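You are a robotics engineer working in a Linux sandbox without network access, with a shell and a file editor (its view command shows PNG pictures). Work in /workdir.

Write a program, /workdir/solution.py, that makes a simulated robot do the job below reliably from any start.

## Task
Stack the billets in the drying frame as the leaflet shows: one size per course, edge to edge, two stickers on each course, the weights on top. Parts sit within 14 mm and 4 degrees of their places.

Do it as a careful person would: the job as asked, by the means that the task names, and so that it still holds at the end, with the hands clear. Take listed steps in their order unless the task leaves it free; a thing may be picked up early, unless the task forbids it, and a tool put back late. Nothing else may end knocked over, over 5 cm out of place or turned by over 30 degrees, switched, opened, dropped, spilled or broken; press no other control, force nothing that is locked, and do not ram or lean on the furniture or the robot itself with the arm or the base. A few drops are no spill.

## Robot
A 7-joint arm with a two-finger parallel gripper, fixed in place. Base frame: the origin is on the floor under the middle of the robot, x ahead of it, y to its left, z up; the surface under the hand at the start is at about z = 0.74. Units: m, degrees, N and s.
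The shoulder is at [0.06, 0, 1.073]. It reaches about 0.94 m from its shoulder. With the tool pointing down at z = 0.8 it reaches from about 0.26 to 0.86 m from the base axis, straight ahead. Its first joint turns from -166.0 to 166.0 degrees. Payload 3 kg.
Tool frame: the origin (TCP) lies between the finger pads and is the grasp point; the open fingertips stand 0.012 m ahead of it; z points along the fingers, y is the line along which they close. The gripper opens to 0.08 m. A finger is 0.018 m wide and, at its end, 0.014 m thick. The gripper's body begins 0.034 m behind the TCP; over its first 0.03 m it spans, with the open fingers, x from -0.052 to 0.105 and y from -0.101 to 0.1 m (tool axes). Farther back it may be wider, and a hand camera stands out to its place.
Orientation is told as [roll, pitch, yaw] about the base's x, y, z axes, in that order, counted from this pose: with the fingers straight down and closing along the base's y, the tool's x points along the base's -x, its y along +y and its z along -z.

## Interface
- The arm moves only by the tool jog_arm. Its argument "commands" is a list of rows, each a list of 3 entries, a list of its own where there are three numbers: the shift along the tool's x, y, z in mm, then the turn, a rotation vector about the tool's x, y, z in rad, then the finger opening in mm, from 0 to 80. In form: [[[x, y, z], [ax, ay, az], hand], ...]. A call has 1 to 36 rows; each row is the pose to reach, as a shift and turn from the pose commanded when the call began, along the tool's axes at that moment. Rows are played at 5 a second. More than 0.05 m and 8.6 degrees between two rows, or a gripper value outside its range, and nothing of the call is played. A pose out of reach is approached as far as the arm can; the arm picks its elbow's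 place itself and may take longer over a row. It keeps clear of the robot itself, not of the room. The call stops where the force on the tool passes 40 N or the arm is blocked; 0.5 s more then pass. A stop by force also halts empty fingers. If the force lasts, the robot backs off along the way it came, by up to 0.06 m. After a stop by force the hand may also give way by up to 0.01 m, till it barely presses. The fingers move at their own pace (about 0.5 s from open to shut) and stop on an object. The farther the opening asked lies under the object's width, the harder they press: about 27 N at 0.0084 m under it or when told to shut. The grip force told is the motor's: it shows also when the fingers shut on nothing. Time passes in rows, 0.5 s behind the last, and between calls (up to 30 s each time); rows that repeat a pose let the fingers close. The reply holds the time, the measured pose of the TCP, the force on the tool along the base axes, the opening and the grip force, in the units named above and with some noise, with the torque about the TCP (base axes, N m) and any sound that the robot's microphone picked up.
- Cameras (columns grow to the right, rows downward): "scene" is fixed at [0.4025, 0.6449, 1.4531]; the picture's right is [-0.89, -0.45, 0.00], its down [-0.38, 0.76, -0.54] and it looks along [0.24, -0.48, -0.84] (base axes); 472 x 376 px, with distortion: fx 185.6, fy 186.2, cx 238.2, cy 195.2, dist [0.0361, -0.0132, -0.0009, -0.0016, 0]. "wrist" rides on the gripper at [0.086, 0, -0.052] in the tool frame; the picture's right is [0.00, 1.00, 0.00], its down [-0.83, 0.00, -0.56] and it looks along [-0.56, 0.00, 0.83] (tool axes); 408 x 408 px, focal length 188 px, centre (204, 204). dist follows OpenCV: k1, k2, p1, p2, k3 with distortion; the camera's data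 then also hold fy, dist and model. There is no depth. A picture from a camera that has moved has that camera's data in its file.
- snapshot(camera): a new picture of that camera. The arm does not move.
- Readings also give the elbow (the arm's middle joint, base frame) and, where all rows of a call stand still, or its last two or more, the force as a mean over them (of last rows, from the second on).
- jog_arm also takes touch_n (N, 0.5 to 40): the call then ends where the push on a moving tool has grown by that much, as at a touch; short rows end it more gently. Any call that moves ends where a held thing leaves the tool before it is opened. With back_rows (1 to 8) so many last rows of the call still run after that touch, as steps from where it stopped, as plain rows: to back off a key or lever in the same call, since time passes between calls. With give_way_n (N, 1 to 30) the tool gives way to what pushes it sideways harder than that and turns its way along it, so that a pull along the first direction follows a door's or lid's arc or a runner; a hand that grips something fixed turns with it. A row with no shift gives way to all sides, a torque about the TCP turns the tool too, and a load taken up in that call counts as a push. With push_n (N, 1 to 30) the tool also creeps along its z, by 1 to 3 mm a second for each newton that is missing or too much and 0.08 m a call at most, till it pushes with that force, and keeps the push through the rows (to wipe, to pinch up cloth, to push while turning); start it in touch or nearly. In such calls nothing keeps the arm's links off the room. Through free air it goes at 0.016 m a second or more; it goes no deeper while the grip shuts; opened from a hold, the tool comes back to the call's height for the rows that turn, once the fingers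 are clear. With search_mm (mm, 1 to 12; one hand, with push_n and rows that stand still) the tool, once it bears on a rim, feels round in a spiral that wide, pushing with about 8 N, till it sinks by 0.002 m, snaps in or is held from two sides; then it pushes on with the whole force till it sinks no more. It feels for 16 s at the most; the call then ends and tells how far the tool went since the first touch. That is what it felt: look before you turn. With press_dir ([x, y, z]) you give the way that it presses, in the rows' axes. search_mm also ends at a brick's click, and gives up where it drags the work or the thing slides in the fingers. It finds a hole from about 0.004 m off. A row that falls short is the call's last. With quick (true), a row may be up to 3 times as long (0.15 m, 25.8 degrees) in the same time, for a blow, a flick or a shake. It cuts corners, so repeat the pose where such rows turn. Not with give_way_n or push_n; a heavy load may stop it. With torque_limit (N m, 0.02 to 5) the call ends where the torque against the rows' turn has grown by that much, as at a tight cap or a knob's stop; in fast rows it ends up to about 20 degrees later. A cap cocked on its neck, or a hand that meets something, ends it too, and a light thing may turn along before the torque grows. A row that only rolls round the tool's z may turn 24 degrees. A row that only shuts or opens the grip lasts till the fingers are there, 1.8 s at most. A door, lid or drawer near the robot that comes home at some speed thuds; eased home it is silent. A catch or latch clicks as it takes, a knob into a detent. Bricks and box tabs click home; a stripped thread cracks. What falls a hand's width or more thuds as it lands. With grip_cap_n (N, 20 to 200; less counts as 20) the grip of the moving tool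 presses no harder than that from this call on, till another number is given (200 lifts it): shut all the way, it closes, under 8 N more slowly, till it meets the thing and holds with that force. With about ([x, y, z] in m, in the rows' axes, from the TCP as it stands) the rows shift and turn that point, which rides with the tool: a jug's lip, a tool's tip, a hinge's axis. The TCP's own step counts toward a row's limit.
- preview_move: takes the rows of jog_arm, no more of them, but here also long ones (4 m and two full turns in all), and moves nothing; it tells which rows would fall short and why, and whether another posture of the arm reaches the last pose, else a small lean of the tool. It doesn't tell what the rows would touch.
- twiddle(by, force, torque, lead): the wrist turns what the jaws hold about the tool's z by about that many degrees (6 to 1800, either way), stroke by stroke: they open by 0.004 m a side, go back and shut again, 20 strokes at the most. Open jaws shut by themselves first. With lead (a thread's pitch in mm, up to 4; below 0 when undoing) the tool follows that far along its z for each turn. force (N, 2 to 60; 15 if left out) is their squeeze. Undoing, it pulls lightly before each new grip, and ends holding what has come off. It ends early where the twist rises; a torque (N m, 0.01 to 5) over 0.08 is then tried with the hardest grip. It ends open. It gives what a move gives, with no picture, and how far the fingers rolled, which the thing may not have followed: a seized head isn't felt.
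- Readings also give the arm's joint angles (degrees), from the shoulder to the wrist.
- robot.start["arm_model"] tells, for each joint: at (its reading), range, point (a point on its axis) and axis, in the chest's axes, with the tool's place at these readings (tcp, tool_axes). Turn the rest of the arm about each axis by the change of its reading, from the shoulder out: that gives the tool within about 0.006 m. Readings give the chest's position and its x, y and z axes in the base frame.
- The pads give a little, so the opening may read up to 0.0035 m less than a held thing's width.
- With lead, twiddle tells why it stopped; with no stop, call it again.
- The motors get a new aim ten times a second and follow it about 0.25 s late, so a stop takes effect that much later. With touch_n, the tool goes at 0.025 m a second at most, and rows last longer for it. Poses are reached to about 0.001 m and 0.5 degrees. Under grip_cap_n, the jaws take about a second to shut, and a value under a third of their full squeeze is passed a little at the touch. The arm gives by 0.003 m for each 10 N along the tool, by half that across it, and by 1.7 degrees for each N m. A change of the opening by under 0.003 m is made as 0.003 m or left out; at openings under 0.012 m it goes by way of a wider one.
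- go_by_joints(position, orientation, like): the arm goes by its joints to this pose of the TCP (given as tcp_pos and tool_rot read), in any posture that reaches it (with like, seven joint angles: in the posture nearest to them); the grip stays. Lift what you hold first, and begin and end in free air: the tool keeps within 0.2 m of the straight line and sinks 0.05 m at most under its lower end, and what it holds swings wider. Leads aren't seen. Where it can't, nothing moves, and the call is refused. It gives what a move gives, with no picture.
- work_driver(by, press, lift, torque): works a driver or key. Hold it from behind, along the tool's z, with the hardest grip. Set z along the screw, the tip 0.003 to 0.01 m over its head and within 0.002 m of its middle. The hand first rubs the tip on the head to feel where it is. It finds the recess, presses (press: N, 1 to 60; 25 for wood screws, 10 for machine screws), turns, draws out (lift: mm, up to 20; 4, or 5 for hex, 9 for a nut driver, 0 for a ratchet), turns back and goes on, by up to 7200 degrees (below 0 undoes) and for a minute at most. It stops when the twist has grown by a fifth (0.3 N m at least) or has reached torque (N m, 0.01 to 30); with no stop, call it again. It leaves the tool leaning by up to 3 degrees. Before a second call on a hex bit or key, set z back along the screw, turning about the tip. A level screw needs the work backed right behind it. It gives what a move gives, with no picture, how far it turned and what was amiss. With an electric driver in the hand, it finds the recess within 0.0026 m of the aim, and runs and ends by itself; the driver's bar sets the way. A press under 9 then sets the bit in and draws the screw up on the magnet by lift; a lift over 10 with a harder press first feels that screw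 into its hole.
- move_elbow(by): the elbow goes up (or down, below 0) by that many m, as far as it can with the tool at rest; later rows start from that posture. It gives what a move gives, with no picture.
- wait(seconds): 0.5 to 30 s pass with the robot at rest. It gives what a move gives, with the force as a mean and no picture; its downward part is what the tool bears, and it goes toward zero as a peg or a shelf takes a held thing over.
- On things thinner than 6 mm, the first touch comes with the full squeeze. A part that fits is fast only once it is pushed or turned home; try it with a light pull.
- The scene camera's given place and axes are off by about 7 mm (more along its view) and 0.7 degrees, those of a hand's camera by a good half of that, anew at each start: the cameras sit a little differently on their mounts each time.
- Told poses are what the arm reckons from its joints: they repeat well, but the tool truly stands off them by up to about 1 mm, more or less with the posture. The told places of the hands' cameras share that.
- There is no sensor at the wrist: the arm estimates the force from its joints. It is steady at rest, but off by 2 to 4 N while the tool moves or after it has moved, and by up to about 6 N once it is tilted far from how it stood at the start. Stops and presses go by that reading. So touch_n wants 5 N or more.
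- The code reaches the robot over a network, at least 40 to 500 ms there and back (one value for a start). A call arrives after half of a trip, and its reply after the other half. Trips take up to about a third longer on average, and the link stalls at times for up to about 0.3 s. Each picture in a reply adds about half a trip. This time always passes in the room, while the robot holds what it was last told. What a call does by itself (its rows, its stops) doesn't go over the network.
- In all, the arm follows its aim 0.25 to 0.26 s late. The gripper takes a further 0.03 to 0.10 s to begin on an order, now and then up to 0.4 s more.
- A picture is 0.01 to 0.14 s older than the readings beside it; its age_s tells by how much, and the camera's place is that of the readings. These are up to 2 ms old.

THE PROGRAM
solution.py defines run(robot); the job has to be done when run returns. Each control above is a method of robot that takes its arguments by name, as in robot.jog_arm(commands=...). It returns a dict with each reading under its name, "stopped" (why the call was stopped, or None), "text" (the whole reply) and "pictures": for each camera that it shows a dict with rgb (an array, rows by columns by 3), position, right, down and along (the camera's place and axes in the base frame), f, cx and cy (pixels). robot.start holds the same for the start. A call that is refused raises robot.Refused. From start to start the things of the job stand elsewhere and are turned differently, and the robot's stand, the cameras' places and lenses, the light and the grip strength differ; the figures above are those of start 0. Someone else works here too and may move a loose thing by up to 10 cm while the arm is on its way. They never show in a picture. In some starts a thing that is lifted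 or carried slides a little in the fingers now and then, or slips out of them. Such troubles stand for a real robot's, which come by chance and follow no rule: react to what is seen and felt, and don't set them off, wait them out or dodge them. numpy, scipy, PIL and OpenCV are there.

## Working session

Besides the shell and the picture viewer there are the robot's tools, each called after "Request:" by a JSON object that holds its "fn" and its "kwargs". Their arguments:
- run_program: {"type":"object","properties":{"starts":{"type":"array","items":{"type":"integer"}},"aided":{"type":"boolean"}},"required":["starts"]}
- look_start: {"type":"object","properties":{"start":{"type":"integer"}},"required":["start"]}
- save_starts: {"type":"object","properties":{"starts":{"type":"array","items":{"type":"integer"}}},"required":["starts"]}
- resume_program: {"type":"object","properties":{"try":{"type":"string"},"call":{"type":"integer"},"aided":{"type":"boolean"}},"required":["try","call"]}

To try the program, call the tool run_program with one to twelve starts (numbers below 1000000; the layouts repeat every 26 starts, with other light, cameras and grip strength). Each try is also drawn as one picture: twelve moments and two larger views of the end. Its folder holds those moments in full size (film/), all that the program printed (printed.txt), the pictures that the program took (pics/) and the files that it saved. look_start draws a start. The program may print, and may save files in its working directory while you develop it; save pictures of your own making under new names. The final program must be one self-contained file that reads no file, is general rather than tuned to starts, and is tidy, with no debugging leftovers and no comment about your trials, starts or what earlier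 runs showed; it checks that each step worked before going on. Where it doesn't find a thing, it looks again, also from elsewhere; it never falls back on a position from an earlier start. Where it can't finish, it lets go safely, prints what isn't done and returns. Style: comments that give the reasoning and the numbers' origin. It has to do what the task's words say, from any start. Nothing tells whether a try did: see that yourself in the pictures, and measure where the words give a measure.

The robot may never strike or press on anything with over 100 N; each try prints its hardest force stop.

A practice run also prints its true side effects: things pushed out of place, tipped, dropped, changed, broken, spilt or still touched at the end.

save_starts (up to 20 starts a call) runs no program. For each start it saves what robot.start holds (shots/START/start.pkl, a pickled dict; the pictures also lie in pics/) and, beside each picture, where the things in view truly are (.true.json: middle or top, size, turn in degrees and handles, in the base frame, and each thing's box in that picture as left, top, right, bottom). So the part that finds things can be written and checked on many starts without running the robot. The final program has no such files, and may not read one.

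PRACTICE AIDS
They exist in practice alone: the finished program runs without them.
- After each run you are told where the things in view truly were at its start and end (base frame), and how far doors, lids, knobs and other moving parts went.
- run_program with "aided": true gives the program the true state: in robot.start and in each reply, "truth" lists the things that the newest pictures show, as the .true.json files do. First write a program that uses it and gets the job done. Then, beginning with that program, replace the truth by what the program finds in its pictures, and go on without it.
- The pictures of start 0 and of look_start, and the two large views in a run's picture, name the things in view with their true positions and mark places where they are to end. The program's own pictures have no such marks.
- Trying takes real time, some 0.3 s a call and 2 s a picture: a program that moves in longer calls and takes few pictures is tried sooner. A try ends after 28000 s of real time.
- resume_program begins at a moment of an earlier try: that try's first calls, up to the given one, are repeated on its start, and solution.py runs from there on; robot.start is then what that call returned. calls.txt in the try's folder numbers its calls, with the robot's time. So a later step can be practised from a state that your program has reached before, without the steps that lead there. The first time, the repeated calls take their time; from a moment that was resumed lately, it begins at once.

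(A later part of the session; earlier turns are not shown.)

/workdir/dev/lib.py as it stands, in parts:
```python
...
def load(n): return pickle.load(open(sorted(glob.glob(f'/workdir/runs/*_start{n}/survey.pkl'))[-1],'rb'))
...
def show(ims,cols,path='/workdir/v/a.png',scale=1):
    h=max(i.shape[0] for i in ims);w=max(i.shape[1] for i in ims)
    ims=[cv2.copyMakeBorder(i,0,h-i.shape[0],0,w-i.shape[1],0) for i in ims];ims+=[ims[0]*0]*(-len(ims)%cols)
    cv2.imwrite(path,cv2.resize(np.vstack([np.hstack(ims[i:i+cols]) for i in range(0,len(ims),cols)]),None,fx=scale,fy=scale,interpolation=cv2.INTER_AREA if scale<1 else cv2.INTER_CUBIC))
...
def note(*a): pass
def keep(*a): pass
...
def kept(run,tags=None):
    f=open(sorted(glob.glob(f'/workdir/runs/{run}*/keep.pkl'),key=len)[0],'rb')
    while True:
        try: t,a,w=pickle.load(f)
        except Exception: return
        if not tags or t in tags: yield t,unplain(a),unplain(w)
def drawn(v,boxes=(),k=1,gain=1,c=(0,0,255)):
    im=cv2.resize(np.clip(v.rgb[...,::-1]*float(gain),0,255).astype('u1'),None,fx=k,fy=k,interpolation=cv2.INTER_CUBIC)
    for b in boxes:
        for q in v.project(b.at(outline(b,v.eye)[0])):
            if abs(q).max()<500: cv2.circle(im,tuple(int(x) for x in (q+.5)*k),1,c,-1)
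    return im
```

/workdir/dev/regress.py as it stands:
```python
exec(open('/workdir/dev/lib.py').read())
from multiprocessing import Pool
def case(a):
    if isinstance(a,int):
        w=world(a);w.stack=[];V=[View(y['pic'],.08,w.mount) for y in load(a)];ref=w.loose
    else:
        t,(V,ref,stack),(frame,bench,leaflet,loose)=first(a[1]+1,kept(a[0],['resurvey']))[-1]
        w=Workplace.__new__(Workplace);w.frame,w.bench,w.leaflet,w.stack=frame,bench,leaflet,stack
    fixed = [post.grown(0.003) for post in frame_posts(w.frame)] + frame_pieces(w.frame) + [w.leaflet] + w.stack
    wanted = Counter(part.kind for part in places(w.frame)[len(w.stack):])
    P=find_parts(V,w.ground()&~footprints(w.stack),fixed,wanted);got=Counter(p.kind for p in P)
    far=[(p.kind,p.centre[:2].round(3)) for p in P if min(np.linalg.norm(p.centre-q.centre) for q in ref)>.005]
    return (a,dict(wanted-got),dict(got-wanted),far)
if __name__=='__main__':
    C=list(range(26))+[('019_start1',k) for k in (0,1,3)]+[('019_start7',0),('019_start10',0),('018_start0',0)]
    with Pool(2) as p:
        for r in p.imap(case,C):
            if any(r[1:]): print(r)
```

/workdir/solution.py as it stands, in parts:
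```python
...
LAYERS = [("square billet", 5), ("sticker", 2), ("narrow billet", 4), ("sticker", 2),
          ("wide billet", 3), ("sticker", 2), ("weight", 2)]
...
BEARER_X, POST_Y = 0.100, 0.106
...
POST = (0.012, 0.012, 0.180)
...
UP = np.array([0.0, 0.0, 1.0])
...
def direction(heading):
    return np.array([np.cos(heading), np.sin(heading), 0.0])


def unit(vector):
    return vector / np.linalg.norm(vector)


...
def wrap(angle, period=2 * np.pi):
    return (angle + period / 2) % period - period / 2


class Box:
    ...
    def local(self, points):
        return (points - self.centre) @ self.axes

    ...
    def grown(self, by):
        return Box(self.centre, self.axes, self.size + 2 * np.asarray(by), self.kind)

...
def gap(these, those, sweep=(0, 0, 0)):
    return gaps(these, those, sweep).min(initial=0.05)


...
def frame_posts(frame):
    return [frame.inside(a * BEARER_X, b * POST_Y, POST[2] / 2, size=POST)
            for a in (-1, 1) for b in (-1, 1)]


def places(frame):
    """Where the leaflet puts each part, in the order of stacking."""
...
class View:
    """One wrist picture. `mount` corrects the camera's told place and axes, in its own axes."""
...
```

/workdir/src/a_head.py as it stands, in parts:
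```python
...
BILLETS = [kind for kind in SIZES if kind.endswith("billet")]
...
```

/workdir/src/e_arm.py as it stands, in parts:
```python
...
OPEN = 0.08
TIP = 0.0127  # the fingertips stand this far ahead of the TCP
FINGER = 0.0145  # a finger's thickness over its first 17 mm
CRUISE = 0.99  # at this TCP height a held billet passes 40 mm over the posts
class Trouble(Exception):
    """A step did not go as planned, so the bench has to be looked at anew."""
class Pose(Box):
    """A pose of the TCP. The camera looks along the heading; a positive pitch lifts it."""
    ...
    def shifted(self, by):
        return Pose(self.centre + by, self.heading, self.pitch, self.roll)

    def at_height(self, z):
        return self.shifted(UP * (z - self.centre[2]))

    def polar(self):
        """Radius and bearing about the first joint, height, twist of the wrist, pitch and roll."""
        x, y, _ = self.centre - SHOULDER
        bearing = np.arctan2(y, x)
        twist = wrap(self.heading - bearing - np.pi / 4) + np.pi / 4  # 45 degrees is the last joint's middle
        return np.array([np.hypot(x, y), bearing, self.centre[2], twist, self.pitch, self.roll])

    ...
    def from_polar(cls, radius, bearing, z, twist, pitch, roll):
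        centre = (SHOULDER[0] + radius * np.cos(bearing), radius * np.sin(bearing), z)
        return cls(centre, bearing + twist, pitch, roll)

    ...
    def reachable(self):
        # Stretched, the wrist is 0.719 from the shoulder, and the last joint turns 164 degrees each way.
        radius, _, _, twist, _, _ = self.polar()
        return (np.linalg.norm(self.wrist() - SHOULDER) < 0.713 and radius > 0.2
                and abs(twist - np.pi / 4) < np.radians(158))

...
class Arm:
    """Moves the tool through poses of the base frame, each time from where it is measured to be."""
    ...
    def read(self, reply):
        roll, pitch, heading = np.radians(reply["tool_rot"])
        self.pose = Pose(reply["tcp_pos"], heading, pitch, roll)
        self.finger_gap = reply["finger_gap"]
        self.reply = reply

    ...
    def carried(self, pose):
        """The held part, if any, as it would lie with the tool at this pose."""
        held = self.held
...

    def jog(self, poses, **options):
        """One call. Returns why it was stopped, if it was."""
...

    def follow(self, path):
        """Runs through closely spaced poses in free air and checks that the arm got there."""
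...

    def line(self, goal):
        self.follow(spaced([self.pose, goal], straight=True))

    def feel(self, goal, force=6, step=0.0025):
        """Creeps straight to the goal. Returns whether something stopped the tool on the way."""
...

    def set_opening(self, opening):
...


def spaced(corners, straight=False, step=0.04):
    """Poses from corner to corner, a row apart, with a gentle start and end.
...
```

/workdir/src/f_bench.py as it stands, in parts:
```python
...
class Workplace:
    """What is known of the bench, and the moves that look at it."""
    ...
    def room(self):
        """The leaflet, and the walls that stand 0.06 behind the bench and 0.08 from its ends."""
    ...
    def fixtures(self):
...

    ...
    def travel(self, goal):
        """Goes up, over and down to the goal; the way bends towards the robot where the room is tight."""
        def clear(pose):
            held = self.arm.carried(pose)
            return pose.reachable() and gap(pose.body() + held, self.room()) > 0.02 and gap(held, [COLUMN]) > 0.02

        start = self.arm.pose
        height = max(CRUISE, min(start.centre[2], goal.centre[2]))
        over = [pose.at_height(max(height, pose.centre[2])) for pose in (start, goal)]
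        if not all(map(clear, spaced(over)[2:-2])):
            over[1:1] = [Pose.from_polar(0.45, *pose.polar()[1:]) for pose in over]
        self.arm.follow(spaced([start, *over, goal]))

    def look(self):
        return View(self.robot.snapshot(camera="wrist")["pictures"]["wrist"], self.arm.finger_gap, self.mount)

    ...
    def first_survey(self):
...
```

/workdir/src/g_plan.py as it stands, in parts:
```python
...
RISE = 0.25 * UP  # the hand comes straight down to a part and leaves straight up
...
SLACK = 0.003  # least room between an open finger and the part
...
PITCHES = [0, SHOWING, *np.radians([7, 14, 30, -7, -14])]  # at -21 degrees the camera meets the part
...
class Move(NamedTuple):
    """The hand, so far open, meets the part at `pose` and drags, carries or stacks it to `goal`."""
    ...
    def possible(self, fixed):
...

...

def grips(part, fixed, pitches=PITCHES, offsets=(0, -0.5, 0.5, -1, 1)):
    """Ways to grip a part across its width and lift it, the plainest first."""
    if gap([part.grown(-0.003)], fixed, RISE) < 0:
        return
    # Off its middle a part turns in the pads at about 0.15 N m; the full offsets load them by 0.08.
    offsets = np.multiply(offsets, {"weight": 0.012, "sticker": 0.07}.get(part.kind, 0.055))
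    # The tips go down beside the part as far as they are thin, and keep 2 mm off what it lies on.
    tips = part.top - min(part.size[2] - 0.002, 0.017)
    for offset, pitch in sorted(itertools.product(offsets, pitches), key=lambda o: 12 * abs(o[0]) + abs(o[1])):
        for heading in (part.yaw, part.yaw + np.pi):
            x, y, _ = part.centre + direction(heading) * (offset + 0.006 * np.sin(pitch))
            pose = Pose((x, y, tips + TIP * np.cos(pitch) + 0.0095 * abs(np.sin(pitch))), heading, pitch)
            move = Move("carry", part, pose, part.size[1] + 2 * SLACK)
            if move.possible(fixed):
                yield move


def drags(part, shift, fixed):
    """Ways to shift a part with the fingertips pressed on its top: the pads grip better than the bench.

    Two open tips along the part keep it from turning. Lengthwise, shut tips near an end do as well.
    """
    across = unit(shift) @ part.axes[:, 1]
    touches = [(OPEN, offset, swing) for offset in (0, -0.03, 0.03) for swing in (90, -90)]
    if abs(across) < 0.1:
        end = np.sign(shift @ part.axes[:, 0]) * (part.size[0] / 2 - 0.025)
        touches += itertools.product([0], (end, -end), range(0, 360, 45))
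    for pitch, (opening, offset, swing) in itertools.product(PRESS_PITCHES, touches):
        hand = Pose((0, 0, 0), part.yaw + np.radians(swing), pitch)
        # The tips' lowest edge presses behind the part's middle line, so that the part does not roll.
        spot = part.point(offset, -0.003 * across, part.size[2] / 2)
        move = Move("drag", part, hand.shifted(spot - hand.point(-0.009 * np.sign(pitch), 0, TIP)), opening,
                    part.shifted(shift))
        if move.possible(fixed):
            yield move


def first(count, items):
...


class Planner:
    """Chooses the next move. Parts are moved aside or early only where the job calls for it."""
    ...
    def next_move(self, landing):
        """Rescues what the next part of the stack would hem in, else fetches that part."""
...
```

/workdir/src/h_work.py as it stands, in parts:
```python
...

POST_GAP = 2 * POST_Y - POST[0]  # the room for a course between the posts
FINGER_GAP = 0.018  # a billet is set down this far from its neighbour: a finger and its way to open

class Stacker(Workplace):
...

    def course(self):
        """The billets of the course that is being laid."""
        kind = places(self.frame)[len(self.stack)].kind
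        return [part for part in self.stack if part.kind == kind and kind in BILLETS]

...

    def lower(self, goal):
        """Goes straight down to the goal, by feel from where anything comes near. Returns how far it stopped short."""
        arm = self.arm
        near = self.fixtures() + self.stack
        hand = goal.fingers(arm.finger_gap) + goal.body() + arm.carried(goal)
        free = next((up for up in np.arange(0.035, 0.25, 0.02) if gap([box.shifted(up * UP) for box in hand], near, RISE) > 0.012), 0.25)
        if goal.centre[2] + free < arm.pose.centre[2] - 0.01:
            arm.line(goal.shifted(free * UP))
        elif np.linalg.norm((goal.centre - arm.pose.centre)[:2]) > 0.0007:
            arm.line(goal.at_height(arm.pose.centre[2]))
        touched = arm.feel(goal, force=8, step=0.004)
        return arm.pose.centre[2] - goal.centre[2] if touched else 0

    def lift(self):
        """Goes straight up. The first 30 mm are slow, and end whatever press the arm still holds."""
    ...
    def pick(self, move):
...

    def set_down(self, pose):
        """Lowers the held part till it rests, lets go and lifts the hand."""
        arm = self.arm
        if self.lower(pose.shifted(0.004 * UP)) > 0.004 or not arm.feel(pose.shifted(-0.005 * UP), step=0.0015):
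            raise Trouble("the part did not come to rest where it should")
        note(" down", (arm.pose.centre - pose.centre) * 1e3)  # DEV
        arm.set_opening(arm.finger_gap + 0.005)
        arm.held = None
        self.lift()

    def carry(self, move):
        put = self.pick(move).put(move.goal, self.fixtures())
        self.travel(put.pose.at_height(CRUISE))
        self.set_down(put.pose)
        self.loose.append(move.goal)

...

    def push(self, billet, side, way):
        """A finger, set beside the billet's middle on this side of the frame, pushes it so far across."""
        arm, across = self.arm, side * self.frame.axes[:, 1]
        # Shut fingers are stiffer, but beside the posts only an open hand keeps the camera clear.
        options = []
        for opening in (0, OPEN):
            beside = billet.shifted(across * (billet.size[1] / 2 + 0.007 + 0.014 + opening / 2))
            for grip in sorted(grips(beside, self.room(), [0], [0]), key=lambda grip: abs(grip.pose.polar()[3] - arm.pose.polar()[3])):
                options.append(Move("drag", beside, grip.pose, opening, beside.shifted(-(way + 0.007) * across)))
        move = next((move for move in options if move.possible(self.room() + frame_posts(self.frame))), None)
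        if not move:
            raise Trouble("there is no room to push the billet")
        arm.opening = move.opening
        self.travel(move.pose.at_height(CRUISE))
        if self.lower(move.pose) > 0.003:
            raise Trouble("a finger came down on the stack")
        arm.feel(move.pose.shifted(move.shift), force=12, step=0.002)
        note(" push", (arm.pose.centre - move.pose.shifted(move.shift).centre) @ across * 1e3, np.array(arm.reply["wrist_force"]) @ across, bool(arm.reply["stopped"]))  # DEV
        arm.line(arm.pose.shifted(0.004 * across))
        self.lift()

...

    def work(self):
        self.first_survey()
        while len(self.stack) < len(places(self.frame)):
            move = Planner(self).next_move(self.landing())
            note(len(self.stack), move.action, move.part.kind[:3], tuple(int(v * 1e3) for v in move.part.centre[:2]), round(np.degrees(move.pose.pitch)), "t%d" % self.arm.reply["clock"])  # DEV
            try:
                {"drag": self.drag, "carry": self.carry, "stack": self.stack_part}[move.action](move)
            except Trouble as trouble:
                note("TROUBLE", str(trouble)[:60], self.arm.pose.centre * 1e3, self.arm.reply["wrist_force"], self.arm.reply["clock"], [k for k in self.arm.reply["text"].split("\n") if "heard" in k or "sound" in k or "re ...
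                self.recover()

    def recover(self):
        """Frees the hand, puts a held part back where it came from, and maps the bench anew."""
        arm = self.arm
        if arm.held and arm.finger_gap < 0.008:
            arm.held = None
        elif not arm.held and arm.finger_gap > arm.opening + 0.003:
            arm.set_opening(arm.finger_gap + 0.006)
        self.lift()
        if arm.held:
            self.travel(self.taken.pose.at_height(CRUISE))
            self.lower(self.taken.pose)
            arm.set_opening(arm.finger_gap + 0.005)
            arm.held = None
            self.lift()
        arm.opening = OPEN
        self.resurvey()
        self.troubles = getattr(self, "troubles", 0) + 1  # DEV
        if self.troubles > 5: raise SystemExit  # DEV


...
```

Request:
{"fn": "resume_program", "kwargs": {"try": "019_start19", "call": 224, "aided": true}}

```text
start 19: the program ran to its end; ended at 501 s after 18 calls; force stops 0; side effects: none; picture: runs/021_start19/film.png
truly, at the start (base frame, m): drying frame middle [0.382, -0.045, 0.83], turned -101.0 degrees; short square billet middle [0.431, 0.239, 0.755], turned -86.0 degrees; short square billet middle [0.561, 0.385, 0.755], turned 88.0 degrees; short square billet middle [0.454, -0.3, 0.755], turned -89.0 degrees; short square billet middle [0.439, -0.455, 0.755], turned -90.0 degrees; short square billet middle [0.474, -0.647, 0.755], turned -75.0 degrees; short sticker middle [0.638, 0.234, 0.748], turned 4.0 degrees; short sticker middle [0.648, -0.091, 0.748], turned -4.0 degrees; short narrow billet middle [0.426, 0.304, 0.752], turned -90.0 degrees; short narrow billet middle [0.505, 0.568, 0.752], turned -77.0 degrees; short narrow billet middle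 [0.428, -0.228, 0.752], turned -91.0 degrees; short narrow billet middle [0.484, -0.539, 0.752], turned -82.0 degrees; short sticker middle [0.688, 0.23, 0.748], turned -1.0 degrees; short sticker middle [0.672, -0.374, 0.748], turned 7.0 degrees; short wide billet middle [0.446, 0.148, 0.749], turned -92.0 degrees; short wide billet middle [0.45, 0.464, 0.749], turned -89.0 degrees
truly, at the end (base frame, m): drying frame middle [0.382, -0.045, 0.83], turned -101.0 degrees; short square billet middle [0.367, -0.126, 0.785], turned 79.0 degrees; short square billet middle [0.562, 0.385, 0.755], turned 88.0 degrees; short square billet middle [0.374, -0.091, 0.785], turned -101.0 degrees; short square billet middle [0.38, -0.056, 0.785], turned -101.0 degrees; short square billet middle [0.474, -0.647, 0.755], turned -75.0 degrees; short sticker middle [0.638, 0.234, 0.748], turned 4.0 degrees; short sticker middle [0.648, -0.091, 0.748], turned -4.0 degrees; short narrow billet middle [0.426, 0.304, 0.752], turned -90.0 degrees; short narrow billet middle [0.505, 0.568, 0.752], turned -77.0 degrees; short narrow billet middle [0.589, -0.19, 0.752], turned 15.0 degrees; short narrow billet middle [0.484, -0.539, 0.752], turned -82.0 degrees; short sticker middle [0.688, 0.23, 0.748], turned -1.0 degrees; short sticker middle [0.672, -0.374, 0.748], turned 7.0 degrees; short wide billet middle [0.446, 0.148, 0.749], turned -92.0 degrees; short wide billet middle [0.45, 0.464, 0.749], turned -89.0 degrees
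st axes', 'stops so far', 'truth', 'pictures']
start 435.2 [160.1, -55.9, -100.1, 88.8, -49.6, 92.2, 28.9] elbow [0.3408, -0.0161, 1.2381] b 34 [0.5797 0.3553 1.0161] None
elbow 436.5 [163.1, -46.3, -109.9, 89.8, -39.5, 86.1, 24.0] elbow [0.3201, 0.002, 1.2712] b 34 [0.5796 0.3557 1.0159] None
(0.45, 20, 1.15, 0) 439.3 [93.0, -43.2, -56.6, 125.3, -35.2, 83.5, 29.8] elbow [0.138, -0.179, 1.335] b 20 [0.4835 0.1533 1.1503] None
joints 442.5 [13.8, -19.7, 5.5, 127.7, 1.6, 71.8, -1.5] elbow [0.03, 0.0012, 1.398] b 20 [0.4834 0.1533 1.1502] None
st_force: [-1.8, -2.3, 0.6]
moment: [0.37, -0.14, 0.3]
finger_gap: 0.0796
gripper_force: 0.0
joint angles: [13.8, -19.7, 5.5, 127.7, 1.6, 71.8, -1.5]
elbow: [0.03, 0.0012, 1.398]
chest position: [-0.0001, 0.0001, 1.0729]
chest axes: [[1.0, 0.0, 0.0], [0.0, 1.0, 0.0], [0.0, 0.0, 1.0]]
stops so far: 2
(0.45, -60, 0.99, 0) 447.3 [-27.7, -12.0, -32.4, 143.3, -8.5, 47.6, 6.4] elbow [0.0421, -0.04, 1.397] b -60 [ 0.2835 -0.3888  0.988 ] None
(0.7, -60, 0.99, 90) 451.3 [-41.4, 32.9, -23.4, 86.4, 14.0, 63.5, -97.8] elbow [0.2151, -0.1801, 1.297] b -60 [ 0.4108 -0.6056  0.992 ] None
(0.35, 0, 0.99, -90) 456.2 [1.3, -28.5, -1.5, 160.3, -1.1, 48.7, 90.8] elbow [-0.018, -0.0039, 1.39] b -0 [ 0.4096 -0.001   0.9884] None
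(0.7, 50, 0.99, 170) 466.8 [33.9, 32.5, 20.3, 86.2, -12.1, 63.4, -163.1] elbow [0.239, 0.1549, 1.298] b 50 [0.5109 0.5356 0.9918] None
(0.33, 0, 0.99, 0) 474.9 [0.5, -32.9, -0.5, 163.3, -0.6, 49.9, 0.0] elbow [-0.0431, -0.0021, 1.383] b -0 [ 3.908e-01 -3.000e-04  9.902e-01] None
(0.52, -50, 0.99, 0) 478.4 [-25.6, 1.1, -24.5, 130.1, 0.6, 48.7, -0.3] elbow [0.1181, -0.0659, 1.388] b -50 [ 0.3934 -0.3991  0.9901] None
(0.52, 50, 0.99, 0) 484.4 [24.7, 0.9, 25.5, 130.2, -0.2, 48.9, 0.2] elbow [0.117, 0.0649, 1.3879] b 50 [0.3925 0.3985 0.9913] None
(0.7, 50, 0.99, 0) 486.8 [32.5, 33.0, 22.3, 86.1, -13.6, 63.8, 7.6] elbow [0.242, 0.1529, 1.297] b 50 [0.5099 0.5363 0.99  ] None
(0.35, 0, 0.99, 0) 491.2 [-1.5, -28.4, 1.7, 160.4, 1.1, 48.1, -0.7] elbow [-0.0178, 0.0038, 1.3899] b 0 [4.107e-01 7.000e-04 9.877e-01] None
(0.7, -50, 0.99, 0) 495.6 [-34.4, 32.8, -19.8, 86.1, 12.0, 63.6, -6.6] elbow [0.2388, -0.157, 1.2961] b -50 [ 0.5095 -0.536   0.9872] None
(0.35, 0, 0.99, 0) 500.0 [-0.8, -28.7, 0.8, 160.5, 0.3, 48.4, -0.2] elbow [-0.0199, 0.002, 1.3899] b -0 [ 4.095e-01 -3.000e-04  9.888e-01] None
elbow 501.1 [-0.8, -28.7, 0.8, 160.4, 0.3, 48.4, -0.2] elbow [-0.0192, 0.002, 1.3902] b -0 [ 4.096e-01 -5.000e-04  9.888e-01] None
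```

```bash
cd /workdir && cat > dev/t7.py <<'E'
exec(open('/workdir/dev/lib.py').read())
ims=[]
for r in ['016','017','018','019_start10','019_start7','019_start1']:
    try:
        for t,a,w in kept(r,['held','gripped','placed','course']):
            if a[1].kind not in BILLETS or t=='course': print(r,t,a[1].kind);ims.append(drawn(a[0],[a[1]]))
    except Exception as e: print(r,e)
show(ims[:8],4)
E
python dev/t7.py
```

```text
018 course square billet
018 held sticker
019_start10 gripped weight
019_start10 gripped weight
019_start1 gripped weight
019_start1 gripped sticker
019_start1 gripped weight
```

View /workdir/v/a.png

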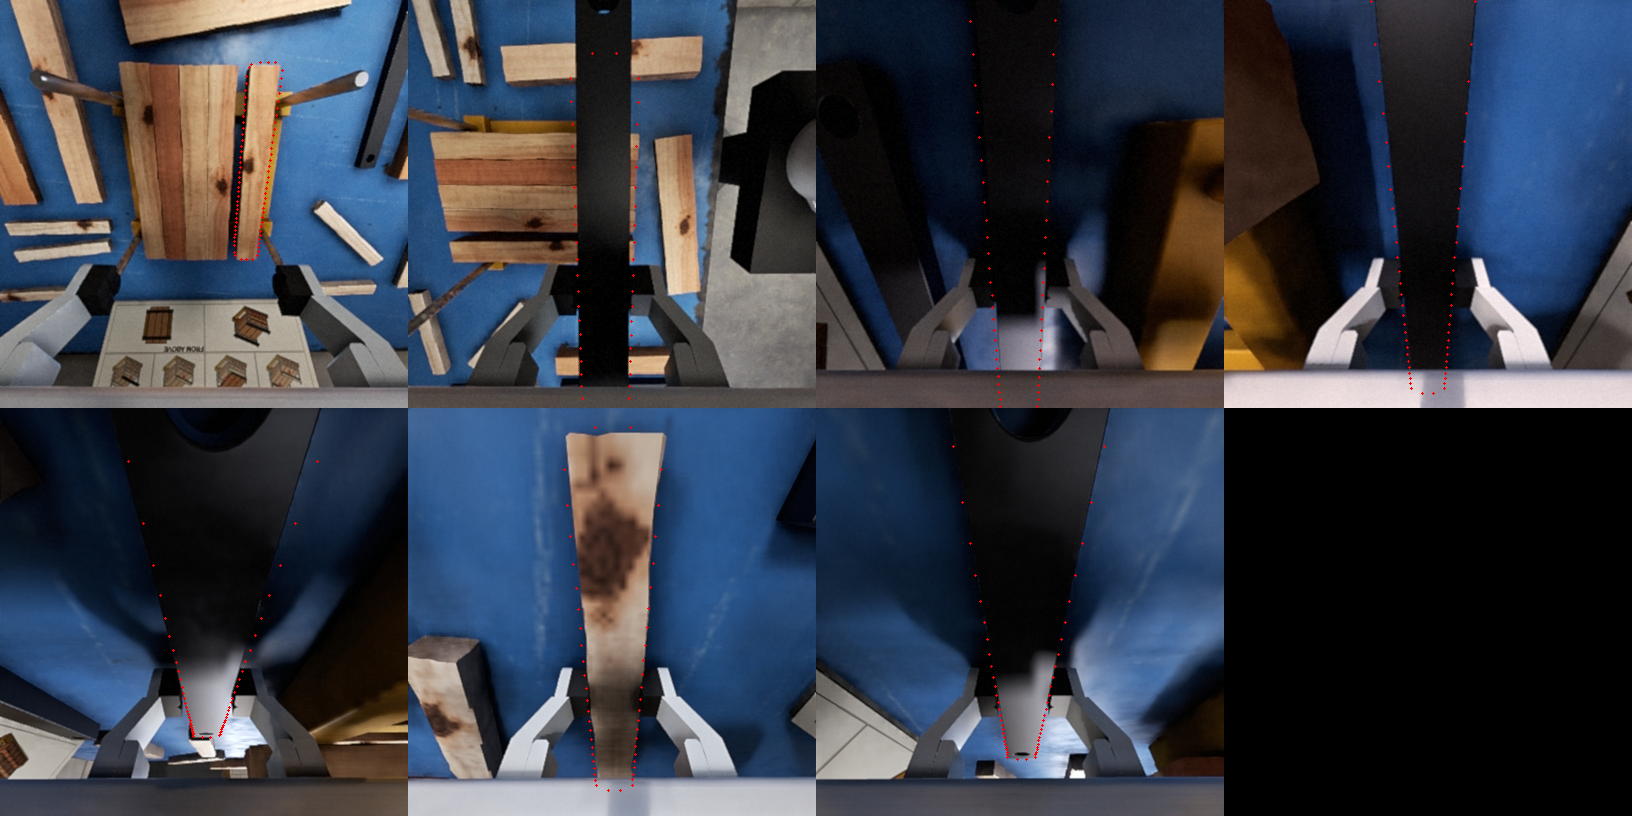

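```bash
cd /workdir && python - <<'E'
s=open('src/e_arm.py').read()
s=s.replace("np.radians(158))","np.radians(153))")
s=s.replace('''    def line(self, goal):''','''    def unwind(self):
        """With the upper arm upright, joints 1 and 3 can wind up against each other till one meets its stop."""
        if abs(self.reply["joint angles"][2]) > 55:
            _, bearing, _, twist, _, _ = self.pose.polar()
            self.jog(spaced([self.pose, Pose.from_polar(0.45, bearing, 1.15, twist, 0, 0)])[:36])
            plain = [np.degrees(bearing), -20, 0, 128, 0, 72, -np.degrees(twist)]
            note(" unwind", self.reply["joint angles"])  # DEV
            self.read(self.robot.go_by_joints(position=self.reply["tcp_pos"], orientation=self.reply["tool_rot"], like=plain))

    def line(self, goal):''')
open('src/e_arm.py','w').write(s)

s=open('src/f_bench.py').read()
s=s.replace('''        start = self.arm.pose
        height =''','''        self.arm.unwind()
        start = self.arm.pose
        height =''')
s=s.replace('''        self.arm.follow(spaced([start, *over, goal]))
''','''        self.arm.follow(spaced([start, *over, goal]))
        if abs(self.arm.reply["joint angles"][2]) > 42: note(" q", [int(q) for q in self.arm.reply["joint angles"]], int(np.degrees(goal.polar()[1])))  # DEV
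''')
open('src/f_bench.py','w').write(s)

s=open('src/g_plan.py').read()
old=s[s.index("def grips(part"):s.index("def drags(")]
new='''def level_with(part, spot, heading, pitch):
    """The pose over a spot that has the tips beside the part as far as they are thin, 2 mm off its bed."""
    tips = part.top - min(part.size[2] - 0.002, 0.017)
    x, y, _ = spot + direction(heading) * 0.006 * np.sin(pitch)
    return Pose((x, y, tips + TIP * np.cos(pitch) + 0.0095 * abs(np.sin(pitch))), heading, pitch)


def grips(part, fixed, pitches=PITCHES, offsets=(0, -0.5, 0.5, -1, 1)):
    """Ways to grip a part across its width and lift it, the plainest first."""
    if gap([part.grown(-0.003)], fixed, RISE) < 0:
        return
    # Off its middle a part turns in the pads at about 0.15 N m; the full offsets load them by 0.08.
    offsets = np.multiply(offsets, {"weight": 0.012, "sticker": 0.07}.get(part.kind, 0.055))
    for offset, pitch in sorted(itertools.product(offsets, pitches), key=lambda o: 12 * abs(o[0]) + abs(o[1])):
        for heading in (part.yaw, part.yaw + np.pi):
            pose = level_with(part, part.centre + direction(heading) * offset, heading, pitch)
            move = Move("carry", part, pose, part.size[1] + 2 * SLACK)
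            if move.possible(fixed):
                yield move


def pushes(part, shift, fixed):
    """Ways to shove a part with the back of a finger, which starts 6 mm from the middle of a side or end."""
    way = unit(shift)
    behind = abs(way @ part.axes) @ part.size / 2 + 0.006 + FINGER
    # Shut fingers are stiffer. Beside a post, only an open or leaning hand keeps the camera clear.
    for (pitch, offset), opening, side in itertools.product([(0, 0), (14, 0.008), (0, -0.02)], (0, OPEN), (1, -1)):
        heading = np.arctan2(way[1], way[0]) + side * np.pi / 2
        spot = part.centre - way * (behind + opening / 2) + direction(heading) * offset
        move = Move("drag", part, level_with(part, spot, heading, np.radians(pitch)), opening,
                    part.shifted(shift + 0.006 * way))
        if move.possible(fixed):
            yield move


'''
s=s.replace(old,new)
open('src/g_plan.py','w').write(s)

s=open('src/h_work.py').read()
s=s.replace('''POST_GAP = 2 * POST_Y - POST[0]  # the room for a course between the posts
''','''COURSE_START = -POST_Y + POST[0] / 2 + 0.003  # a course is begun 3 mm from the posts on one side
''')
old=s[s.index("    def course(self):"):s.index("    def lower(")]
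new='''    def layer(self, kind):
        """The parts of this kind that lie uppermost in the stack."""
        return list(itertools.takewhile(lambda part: part.kind == kind, self.stack[::-1]))[::-1]

    def across(self, part, y):
        """The shift across the frame that brings the part's middle to this y."""
        return self.frame.axes[:, 1] * (y - self.frame.local(part.centre)[1])

    def landing(self):
        """Where the next part is set down. A course starts at the posts, to leave room for a finger."""
        place = places(self.frame)[len(self.stack)]
        if place.kind not in BILLETS:
            return place
        laid = len(self.layer(place.kind))
        return place.shifted(self.across(place, COURSE_START + (laid + 0.5) * place.size[1] + (FINGER_GAP if laid else 0)))

'''
s=s.replace(old,new)
old=s[s.index("    def set_down("):s.index("    def carry(")]
new='''    def set_down(self, pose):
        """Lowers the held part till it rests, lets go and lifts the hand. It may have slid 13 mm in the grip."""
        arm = self.arm
        if self.lower(pose.shifted(0.013 * UP)) > 0.002 or not arm.feel(pose.shifted(-0.005 * UP), step=0.0015):
            raise Trouble("the part did not come to rest where it should")
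        note(" down", (arm.pose.centre - pose.centre) * 1e3)  # DEV
        arm.set_opening(arm.finger_gap + 0.005)
        arm.held = None
        self.lift()

'''
s=s.replace(old,new)
old=s[s.index("    def push("):s.index("    def work(")]
new='''    def push(self, billet, shift):
        """Shoves a billet of the top course, and with it those that it meets."""
        arm = self.arm
        move = next(pushes(billet, shift, self.room() + frame_posts(self.frame)), None)
        if not move:
            raise Trouble("there is no room to push the billet")
        arm.opening = move.opening
        self.travel(move.pose.at_height(CRUISE))
        if self.lower(move.pose) > 0.003:
            raise Trouble("a finger came down on the stack")
        end = move.pose.shifted(move.shift)
        arm.feel(end, force=10, step=0.002)
        short = (end.centre - arm.pose.centre) @ unit(shift)
        note(" push", short * 1e3, np.array(arm.reply["wrist_force"]) @ unit(shift), bool(arm.reply["stopped"]))  # DEV
        arm.line(arm.pose.shifted(-0.004 * unit(shift)))
        self.lift()
        if short > 0.003:
            raise Trouble("the billet would not slide")

    def close_course(self):
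        """Pushes the last billet up to its neighbour, and a full course to the middle of the frame."""
        if not self.stack or self.stack[-1].kind not in BILLETS:
            return
        course = self.layer(self.stack[-1].kind)
        last = course[-1]
        shift = self.across(last, self.frame.local(course[0].centre)[1] + (len(course) - 1) * last.size[1])
        if np.linalg.norm(shift) > 0.002:
            self.push(last, shift)
            self.stack[-1] = last.shifted(shift)
        shift = self.across(course[0], (1 - len(course)) / 2 * last.size[1])
        if len(course) == dict(LAYERS)[last.kind] and np.linalg.norm(shift) > 0.002:
            self.push(course[0], shift)
            self.stack[-len(course):] = [billet.shifted(shift) for billet in self.stack[-len(course):]]
            self.arm.set_opening(OPEN); self.travel(Pose((*self.frame.centre[:2], 1.0), self.arm.pose.heading, 0.2)); keep("course", self.look(), last, self.stack); true(self.stack[-len(course):])  # DEV

    def stack_part(self, move):
        arm, landing = self.arm, move.goal
        put = self.pick(move).put(landing, self.fixtures())
        if not put:
            raise Trouble("the hold does not serve for stacking")
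        self.travel(put.pose.at_height(CRUISE))
        keep("held", self.look(), arm.carried(arm.pose)[0], self.stack); true(arm.carried(arm.pose))  # DEV
        if landing.kind in BILLETS:
            # Past the post tops it keeps 8 mm farther from them than where it lands.
            inward = -0.008 * np.sign(self.frame.local(landing.centre)[1]) * self.frame.axes[:, 1]
            if self.lower(put.pose.shifted(inward + 0.028 * UP)):
                raise Trouble("the billet met something over the stack")
        if landing.kind == "weight":  # DEV
            for up in (0.036, 0.022):  # DEV
                note(" thread", self.lower(put.pose.shifted(up * UP)), arm.reply["wrist_force"]); keep("thread", self.look(), arm.carried(arm.pose)[0], self.stack)  # DEV
        self.set_down(put.pose)
        self.stack.append(landing)
        keep("placed", self.look(), landing, self.stack); true([landing])  # DEV

'''
s=s.replace(old,new)
old=s[s.index("    def work("):s.index("    def recover(")]
new='''    def step(self):
        self.close_course()
        move = Planner(self).next_move(self.landing())
        note(len(self.stack), move.action, move.part.kind[:3], tuple(int(v * 1e3) for v in move.part.centre[:2]), round(np.degrees(move.pose.pitch)), "t%d" % self.arm.reply["clock"])  # DEV
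        {"drag": self.drag, "carry": self.carry, "stack": self.stack_part}[move.action](move)

    def work(self):
        self.first_survey()
        while len(self.stack) < len(places(self.frame)):
            try:
                self.step()
            except Trouble as trouble:
                note("TROUBLE", str(trouble)[:60], self.arm.pose.centre * 1e3, self.arm.reply["wrist_force"], self.arm.reply["clock"], [k for k in self.arm.reply["text"].split("\\n") if "heard" in k or "sound" in k or "reach" in k])  # DEV
                self.recover()

'''
s=s.replace(old,new)
open('src/h_work.py','w').write(s)

s=open('dev/devtools.py').read()
s+='''
_TRUTH=[None]
def _look(self):
    r=self.robot.snapshot(camera="wrist");_TRUTH[0]=r.get('truth')
    return View(r["pictures"]["wrist"], self.arm.finger_gap, self.mount)
Workplace.look=_look
def true(boxes):
    if not _TRUTH[0]: return
    for b in boxes:
        T=[t for t in _TRUTH[0] if t['name'].endswith(b.kind)]
        t=min(T,key=lambda t:np.linalg.norm(t['centre']-b.centre),default=None)
        if t and np.linalg.norm(t['centre']-b.centre)<.04: note(' T',tuple(int(round(v*1e3)) for v in b.local(np.array(t['centre']))),int(round(np.degrees(wrap(np.radians(t['yaw']+90)-b.yaw,np.pi)))))
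'''
open('dev/devtools.py','w').write(s)
E
python -c "
import pickle;d=pickle.load(open('/workdir/runs/007_start2/survey.pkl','rb'));print(d[0].keys());t=d[0]['truth'];print(type(t),t[:2] if isinstance(t,list) else list(t.items())[:2])"
echo "def true(*a): pass" >> dev/lib.py; python dev/build.py dev/devtools.py; python -c "import ast;ast.parse(open('/workdir/solution.py').read())"
```

```text
dict_keys(['pic', 'truth', 'rd'])
<class 'list'> [{'name': 'drying frame', 'centre': [0.447, 0.249, 0.83], 'size': [0.25, 0.23, 0.18], 'yaw': -53.0, 'tilt': 0, 'foot_top_z': [0.74, 0.92]}, {'name': 'short square billet', 'centre': [0.235, 0.43, 0.755], 'size': [0.035, 0.28, 0.03], 'yaw': -47.0, 'tilt': 0, 'foot_top_z': [0.74, 0.77]}]
```

Request:
{"fn": "run_program", "kwargs": {"starts": [0,19,7,1,3,12], "aided": true}}

```text
start 0: the program ran to its end; ended at 1776 s after 870 calls; force stops 0; side effects: none; picture: runs/022_start0/film.png
truly, at the start (base frame, m): drying frame middle [0.529, 0.06, 0.83], turned -91.0 degrees; short square billet middle [0.404, 0.327, 0.755], turned -94.0 degrees; short square billet middle [0.424, 0.486, 0.755], turned -88.0 degrees; short square billet middle [0.457, -0.205, 0.755], turned -87.0 degrees; short square billet middle [0.439, -0.355, 0.755], turned -90.0 degrees; short square billet middle [0.412, -0.542, 0.755], turned -81.0 degrees; short sticker middle [0.656, 0.343, 0.748], turned 139.0 degrees; short sticker middle [0.63, -0.21, 0.748], turned 1.0 degrees; short narrow billet middle [0.402, 0.405, 0.752], turned -90.0 degrees; short narrow billet middle [0.462, 0.652, 0.752], turned -86.0 degrees; short narrow billet middle [0.436, -0.139, 0.752], turned -88.0 degrees; short narrow billet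 middle [0.527, -0.416, 0.752], turned -91.0 degrees; short sticker middle [0.691, 0.486, 0.748], turned 93.0 degrees; short sticker middle [0.8, -0.298, 0.748], turned -177.0 degrees; short wide billet middle [0.31, 0.105, 0.749], turned 7.0 degrees; short wide billet middle [0.479, 0.57, 0.749], turned -89.0 degrees
truly, at the end (base frame, m): drying frame middle [0.529, 0.06, 0.83], turned -91.0 degrees; short square billet middle [0.531, 0.128, 0.785], turned -91.0 degrees; short sticker middle [0.429, 0.062, 0.848], turned 179.0 degrees; short narrow billet middle [0.531, 0.124, 0.828], turned -91.0 degrees; short sticker middle [0.429, 0.062, 0.882], turned 179.0 degrees; short wide billet middle [0.531, 0.116, 0.865], turned 89.0 degrees; short wide billet middle [0.53, 0.058, 0.865], turned -91.0 degrees; short wide billet middle [0.529, 0.0, 0.865], turned -91.0 degrees; short sticker middle [0.629, 0.059, 0.882], turned -1.0 degrees; steel weight middle [0.629, 0.058, 0.897], turned 89.0 degrees; steel weight middle [0.429, 0.061, 0.897], turned -91.0 degrees; leaflet middle [0.929, 0.06, 0.873], turned -90.0 degrees

start 19: the program crashed; ended at 533 s after 257 calls; force stops 0; side effects: ds lath2 is still touched; picture: runs/022_start19/film.png
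truly, at the start (base frame, m): drying frame middle [0.382, -0.045, 0.83], turned -101.0 degrees; short square billet middle [0.431, 0.239, 0.755], turned -86.0 degrees; short square billet middle [0.561, 0.385, 0.755], turned 88.0 degrees; short square billet middle [0.454, -0.3, 0.755], turned -89.0 degrees; short square billet middle [0.439, -0.455, 0.755], turned -90.0 degrees; short square billet middle [0.474, -0.647, 0.755], turned -75.0 degrees; short sticker middle [0.638, 0.234, 0.748], turned 4.0 degrees; short sticker middle [0.648, -0.091, 0.748], turned -4.0 degrees; short narrow billet middle [0.426, 0.304, 0.752], turned -90.0 degrees; short narrow billet middle [0.505, 0.568, 0.752], turned -77.0 degrees; short narrow billet middle [0.428, -0.228, 0.752], turned -91.0 degrees; short narrow billet middle [0.484, -0.539, 0.752], turned -82.0 degrees; short sticker middle [0.688, 0.23, 0.748], turned -1.0 degrees; short sticker middle [0.672, -0.374, 0.748], turned 7.0 degrees; short wide billet middle [0.446, 0.148, 0.749], turned -92.0 degrees; short wide billet middle [0.45, 0.464, 0.749], turned -89.0 degrees
truly, at the end (base frame, m): drying frame middle [0.382, -0.045, 0.83], turned -101.0 degrees; short square billet middle [0.37, -0.115, 0.785], turned -101.0 degrees; short square billet middle [0.391, -0.012, 0.785], turned -101.0 degrees; short square billet middle [0.376, -0.081, 0.785], turned -101.0 degrees; short square billet middle [0.384, -0.046, 0.785], turned -101.0 degrees; short square billet middle [0.395, 0.023, 0.785], turned 79.0 degrees; short sticker middle [0.638, 0.234, 0.748], turned 4.0 degrees; short sticker middle [0.284, -0.026, 0.938], turned 169.0 degrees; short narrow billet middle [0.426, 0.304, 0.752], turned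 -90.0 degrees; short narrow billet middle [0.505, 0.568, 0.752], turned -77.0 degrees; short narrow billet middle [0.587, -0.192, 0.752], turned 15.0 degrees; short narrow billet middle [0.484, -0.539, 0.752], turned -82.0 degrees; short sticker middle [0.688, 0.23, 0.748], turned -1.0 degrees; short sticker middle [0.672, -0.374, 0.748], turned 7.0 degrees; short wide billet middle [0.446, 0.148, 0.749], turned -92.0 degrees; short wide billet middle [0.45, 0.464, 0.749], turned -89.0 degrees
Traceback (most recent call last):
  File "solution.py", line 1330, in run
    Stacker(robot).work()
    ~~~~~~~~~~~~~~~~~~~^^
  File "solution.py", line 1304, in work
    self.step()
    ~~~~~~~~~^^
  File "solution.py", line 1298, in step
    {"drag": self.drag, "carry": self.carry, "stack": self.stack_part}[move.action](move)
    ~~~~~~~~~~~~~~~~~~~~~~~~~~~~~~~~~~~~~~~~~~~~~~~~~~~~~~~~~~~~~~~~~~~~~~~~~~~~~~~^^^^^^
  File "solution.py", line 1290, in stack_part
    self.set_down(put.pose)
    ~~~~~~~~~~~~~^^^^^^^^^^
  File "solution.py", line 1212, in set_down
    if self.lower(pose.shifted(0.013 * UP)) > 0.002 or not arm.feel(pose.shifted(-0.005 * UP), step=0.0015):
                                                           ~~~~~~~~^^^^^^^^^^^^^^^^^^^^^^^^^^^^^^^^^^^^^^^^
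  File "solution.py", line 731, in feel
    return any(self.jog(path[k:k + 36], touch_n=force) for k in range(0, len(path), 36))
  File "solution.py", line 731, in <genexpr>
    return any(self.jog(path[k:k + 36], touch_n=force) for k in range(0, len(path), 36))
               ~~~~~~~~^^^^^^^^^^^^^^^^^^^^^^^^^^^^^^^
  File "solution.py", line 699, in jog
    self.read(self.robot.jog_arm(commands=rows, **options))
              ~~~~~~~~~~~~~~~~~~^^^^^^^^^^^^^^^^^^^^^^^^^^
Refused: row 1 steps farther than a row can; nothing moved

start 7: the program ran to its end; ended at 901 s after 451 calls; force stops 0; side effects: none; picture: runs/022_start7/film.png
truly, at the start (base frame, m): drying frame middle [0.466, 0.045, 0.83], turned 173.0 degrees; short square billet middle [0.492, 0.336, 0.755], turned -92.0 degrees; short square billet middle [0.474, 0.487, 0.755], turned -89.0 degrees; short square billet middle [0.556, -0.206, 0.755], turned -87.0 degrees; short square billet middle [0.541, -0.352, 0.755], turned -91.0 degrees; short square billet middle [0.556, -0.542, 0.755], turned -74.0 degrees; short sticker middle [0.68, 0.324, 0.748], turned 3.0 degrees; short sticker middle [0.842, -0.282, 0.748], turned -176.0 degrees; short narrow billet middle [0.505, 0.409, 0.752], turned -94.0 degrees; short narrow billet middle [0.505, 0.663, 0.752], turned -83.0 degrees; short narrow billet middle [0.484, -0.127, 0.752], turned -90.0 degrees; short narrow billet middle [0.467, -0.442, 0.752], turned 93.0 degrees; short sticker middle [0.826, 0.393, 0.748], turned -141.0 degrees; short sticker middle [0.728, -0.223, 0.748], turned 2.0 degrees; short wide billet middle [0.469, 0.237, 0.749], turned -93.0 degrees; short wide billet middle [0.479, 0.578, 0.749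], turned -90.0 degrees
truly, at the end (base frame, m): drying frame middle [0.466, 0.045, 0.83], turned 173.0 degrees; short square billet middle [0.421, 0.051, 0.785], turned 173.0 degrees; short square billet middle [0.491, 0.042, 0.785], turned 173.0 degrees; short square billet middle [0.386, 0.055, 0.785], turned -7.0 degrees; short square billet middle [0.456, 0.049, 0.785], turned -7.0 degrees; short square billet middle [0.527, 0.04, 0.785], turned -7.0 degrees; short sticker middle [0.68, 0.324, 0.748], turned 3.0 degrees; short sticker middle [0.842, -0.282, 0.748], turned -176.0 degrees; short narrow billet middle [0.505, 0.409, 0.752], turned -94.0 degrees; short narrow billet middle [0.505, 0.663, 0.752], turned -83.0 degrees; short narrow billet middle [0.463, 0.329, 0.752], turned 90.0 degrees; short narrow billet middle [0.467, -0.442, 0.752], turned 93.0 degrees; short sticker middle [0.826, 0.393, 0.748], turned -141.0 degrees; short sticker middle [0.728, -0.223, 0.748], turned 2.0 degrees; short wide billet middle [0.738, -0.063, 0.749], turned -61.0 degrees; short wide billet middle [0.479, 0.578, 0.749], turned -90.0 degrees

start 1: the program ran to its end; ended at 1606 s after 848 calls; force stops 0; side effects: none; picture: runs/022_start1/film.png
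truly, at the start (base frame, m): drying frame middle [0.488, 0.046, 0.83], turned -88.0 degrees; short square billet middle [0.415, 0.322, 0.755], turned -89.0 degrees; short square billet middle [0.438, 0.468, 0.755], turned -94.0 degrees; short square billet middle [0.443, -0.198, 0.755], turned -90.0 degrees; short square billet middle [0.44, -0.358, 0.755], turned -88.0 degrees; short square billet middle [0.541, -0.551, 0.755], turned -100.0 degrees; short sticker middle [0.692, 0.521, 0.748], turned -41.0 degrees; short sticker middle [0.62, -0.2, 0.748], turned -4.0 degrees; short narrow billet middle [0.428, 0.396, 0.752], turned -92.0 degrees; short narrow billet middle [0.513, 0.65, 0.752], turned 94.0 degrees; short narrow billet middle [0.443, -0.139, 0.752], turned -89.0 degrees; short narrow billet middle [0.414, -0.421, 0.752], turned -89.0 degrees; short sticker middle [0.659, 0.302, 0.748], turned -177.0 degrees; short sticker middle [0.707, -0.122, 0.748], turned 6.0 degrees; short wide billet middle [0.414, 0.238, 0.749], turned -87.0 degrees; short wide billet middle [0.426, 0.554, 0.749], turned -89.0 degrees
truly, at the end (base frame, m): drying frame middle [0.488, 0.046, 0.83], turned -88.0 degrees; short square billet middle [0.49, 0.011, 0.785], turned 92.0 degrees; short square billet middle [0.486, 0.116, 0.785], turned -88.0 degrees; short square billet middle [0.488, 0.046, 0.785], turned -88.0 degrees; short square billet middle [0.493, -0.024, 0.785], turned -88.0 degrees; short sticker middle [0.692, 0.521, 0.748], turned -41.0 degrees; short narrow billet middle [0.487, 0.112, 0.828], turned 92.0 degrees; short narrow billet middle [0.493, 0.024, 0.828], turned -88.0 degrees; short narrow billet middle [0.493, -0.02, 0.828], turned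 -88.0 degrees; short narrow billet middle [0.49, 0.068, 0.828], turned -88.0 degrees; short sticker middle [0.588, 0.048, 0.848], turned -178.0 degrees; short wide billet middle [0.492, -0.012, 0.865], turned -88.0 degrees; short wide billet middle [0.49, 0.046, 0.865], turned 92.0 degrees; short wide billet middle [0.489, 0.104, 0.865], turned -88.0 degrees; short sticker middle [0.768, 0.326, 0.748], turned 7.0 degrees; short sticker middle [0.389, 0.045, 0.848], turned 2.0 degrees

start 3: the program crashed; ended at 752 s after 388 calls; force stops 1, the hardest at 40 N; side effects: ds s4 is still touched; picture: runs/022_start3/film.png
truly, at the start (base frame, m): drying frame middle [0.479, 0.009, 0.83], turned 175.0 degrees; short square billet middle [0.4, 0.288, 0.755], turned -88.0 degrees; short square billet middle [0.427, 0.436, 0.755], turned -91.0 degrees; short square billet middle [0.46, -0.238, 0.755], turned -96.0 degrees; short square billet middle [0.424, -0.401, 0.755], turned -87.0 degrees; short square billet middle [0.452, -0.573, 0.755], turned 99.0 degrees; short sticker middle [0.632, 0.315, 0.748], turned -6.0 degrees; short sticker middle [0.64, -0.259, 0.748], turned 3.0 degrees; short narrow billet middle [0.414, 0.362, 0.752], turned -87.0 degrees; short narrow billet middle [0.461, 0.612, 0.752], turned 79.0 degrees; short narrow billet middle [0.443, -0.162, 0.752], turned -92.0 degrees; short narrow billet middle [0.447, -0.477, 0.752], turned -85.0 degrees; short sticker middle [0.688, 0.331, 0.748], turned -1.0 degrees; short sticker middle [0.84, -0.306, 0.748], turned -93.0 degrees; short wide billet middle [0.431, 0.191, 0.749], turned -95.0 degrees; short wide billet middle [0.44, 0.513, 0.749], turned -90.0 degrees
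truly, at the end (base frame, m): drying frame middle [0.479, 0.009, 0.83], turned 175.0 degrees; short square billet middle [0.435, 0.012, 0.785], turned 175.0 degrees; short square billet middle [0.427, 0.436, 0.755], turned -91.0 degrees; short square billet middle [0.397, 0.016, 0.785], turned -5.0 degrees; short square billet middle [0.363, -0.334, 1.138], turned -87.0 degrees; short square billet middle [0.452, -0.573, 0.755], turned 99.0 degrees; short sticker middle [0.632, 0.315, 0.748], turned -6.0 degrees; short sticker middle [0.64, -0.259, 0.748], turned 3.0 degrees; short narrow billet middle [0.414, 0.362, 0.752], turned -87.0 degrees; short narrow billet middle [0.461, 0.612, 0.752], turned 79.0 degrees; short narrow billet middle [0.404, 0.279, 0.752], turned -90.0 degrees; short narrow billet middle [0.446, -0.477, 0.752], turned -85.0 degrees; short sticker middle [0.688, 0.331, 0.748], turned -1.0 degrees; short sticker middle [0.84, -0.306, 0.748], turned -93.0 degrees; short wide billet middle [0.749, -0.132, 0.749], turned 165.0 degrees; short wide billet middle [0.44, 0.513, 0.749], turned -90.0 degrees
Traceback (most recent call last):
  File "solution.py", line 1330, in run
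    Stacker(robot).work()
    ~~~~~~~~~~~~~~~~~~~^^
  File "solution.py", line 1304, in work
    self.step()
    ~~~~~~~~~^^
  File "solution.py", line 1298, in step
    {"drag": self.drag, "carry": self.carry, "stack": self.stack_part}[move.action](move)
    ~~~~~~~~~~~~~~~~~~~~~~~~~~~~~~~~~~~~~~~~~~~~~~~~~~~~~~~~~~~~~~~~~~~~~~~~~~~~~~~^^^^^^
  File "solution.py", line 1280, in stack_part
    self.travel(put.pose.at_height(CRUISE))
    ~~~~~~~~~~~^^^^^^^^^^^^^^^^^^^^^^^^^^^^
  File "solution.py", line 808, in travel
    self.arm.unwind()
    ~~~~~~~~~~~~~~~^^
  File "solution.py", line 721, in unwind
    self.read(self.robot.go_by_joints(position=self.reply["tcp_pos"], orientation=self.reply["tool_rot"], like=plain))
              ~~~~~~~~~~~~~~~~~~~~~~~^^^^^^^^^^^^^^^^^^^^^^^^^^^^^^^^^^^^^^^^^^^^^^^^^^^^^^^^^^^^^^^^^^^^^^^^^^^^^^^^
Refused: it found no way there; nothing moved

start 12: the program ran to its end; ended at 1575 s after 764 calls; force stops 0; side effects: none; picture: runs/022_start12/film.png
truly, at the start (base frame, m): drying frame middle [0.398, -0.327, 0.83], turned -34.0 degrees; short square billet middle [0.551, -0.074, 0.755], turned -136.0 degrees; short square billet middle [0.645, 0.049, 0.755], turned -135.0 degrees; short square billet middle [0.181, -0.454, 0.755], turned -138.0 degrees; short square billet middle [0.076, -0.559, 0.755], turned -135.0 degrees; short square billet middle [-0.086, -0.666, 0.755], turned -126.0 degrees; short sticker middle [0.704, -0.192, 0.748], turned -37.0 degrees; short sticker middle [0.309, -0.6, 0.748], turned -44.0 degrees; short narrow billet middle [0.573, -0.003, 0.752], turned -136.0 degrees; short narrow billet middle [0.774, 0.173, 0.752], turned -144.0 degrees; short narrow billet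 middle [0.213, -0.393, 0.752], turned -137.0 degrees; short narrow billet middle [0.148, -0.755, 0.752], turned 44.0 degrees; short sticker middle [0.732, -0.249, 0.748], turned -48.0 degrees; short sticker middle [0.332, -0.653, 0.748], turned -40.0 degrees; short wide billet middle [0.492, -0.145, 0.749], turned -138.0 degrees; short wide billet middle [0.675, 0.111, 0.749], turned -135.0 degrees
truly, at the end (base frame, m): drying frame middle [0.398, -0.327, 0.83], turned -34.0 degrees; short square billet middle [0.368, -0.307, 0.785], turned -34.0 degrees; short square billet middle [0.456, -0.365, 0.785], turned -34.0 degrees; short square billet middle [0.338, -0.288, 0.785], turned -34.0 degrees; short square billet middle [0.397, -0.327, 0.785], turned -34.0 degrees; short square billet middle [0.427, -0.345, 0.785], turned -34.0 degrees; short sticker middle [0.454, -0.245, 0.808], turned -125.0 degrees; short narrow billet middle [0.343, -0.289, 0.828], turned 146.0 degrees; short narrow billet middle [0.416, -0.338, 0.828], turned 146.0 degrees; short narrow billet middle [0.38, -0.312, 0.828], turned -34.0 degrees; short narrow billet middle [0.453, -0.363, 0.828], turned 146.0 degrees; short sticker middle [0.342, -0.41, 0.848], turned -124.0 degrees; short sticker middle [0.455, -0.245, 0.848], turned 56.0 degrees; short wide billet middle [0.35, -0.295, 0.865], turned 146.0 degrees; short wide billet middle [0.447, -0.359, 0.865], turned 146.0 degrees; short wide billet middle [0.399, -0.326, 0.865], turned -34.0 degrees
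```

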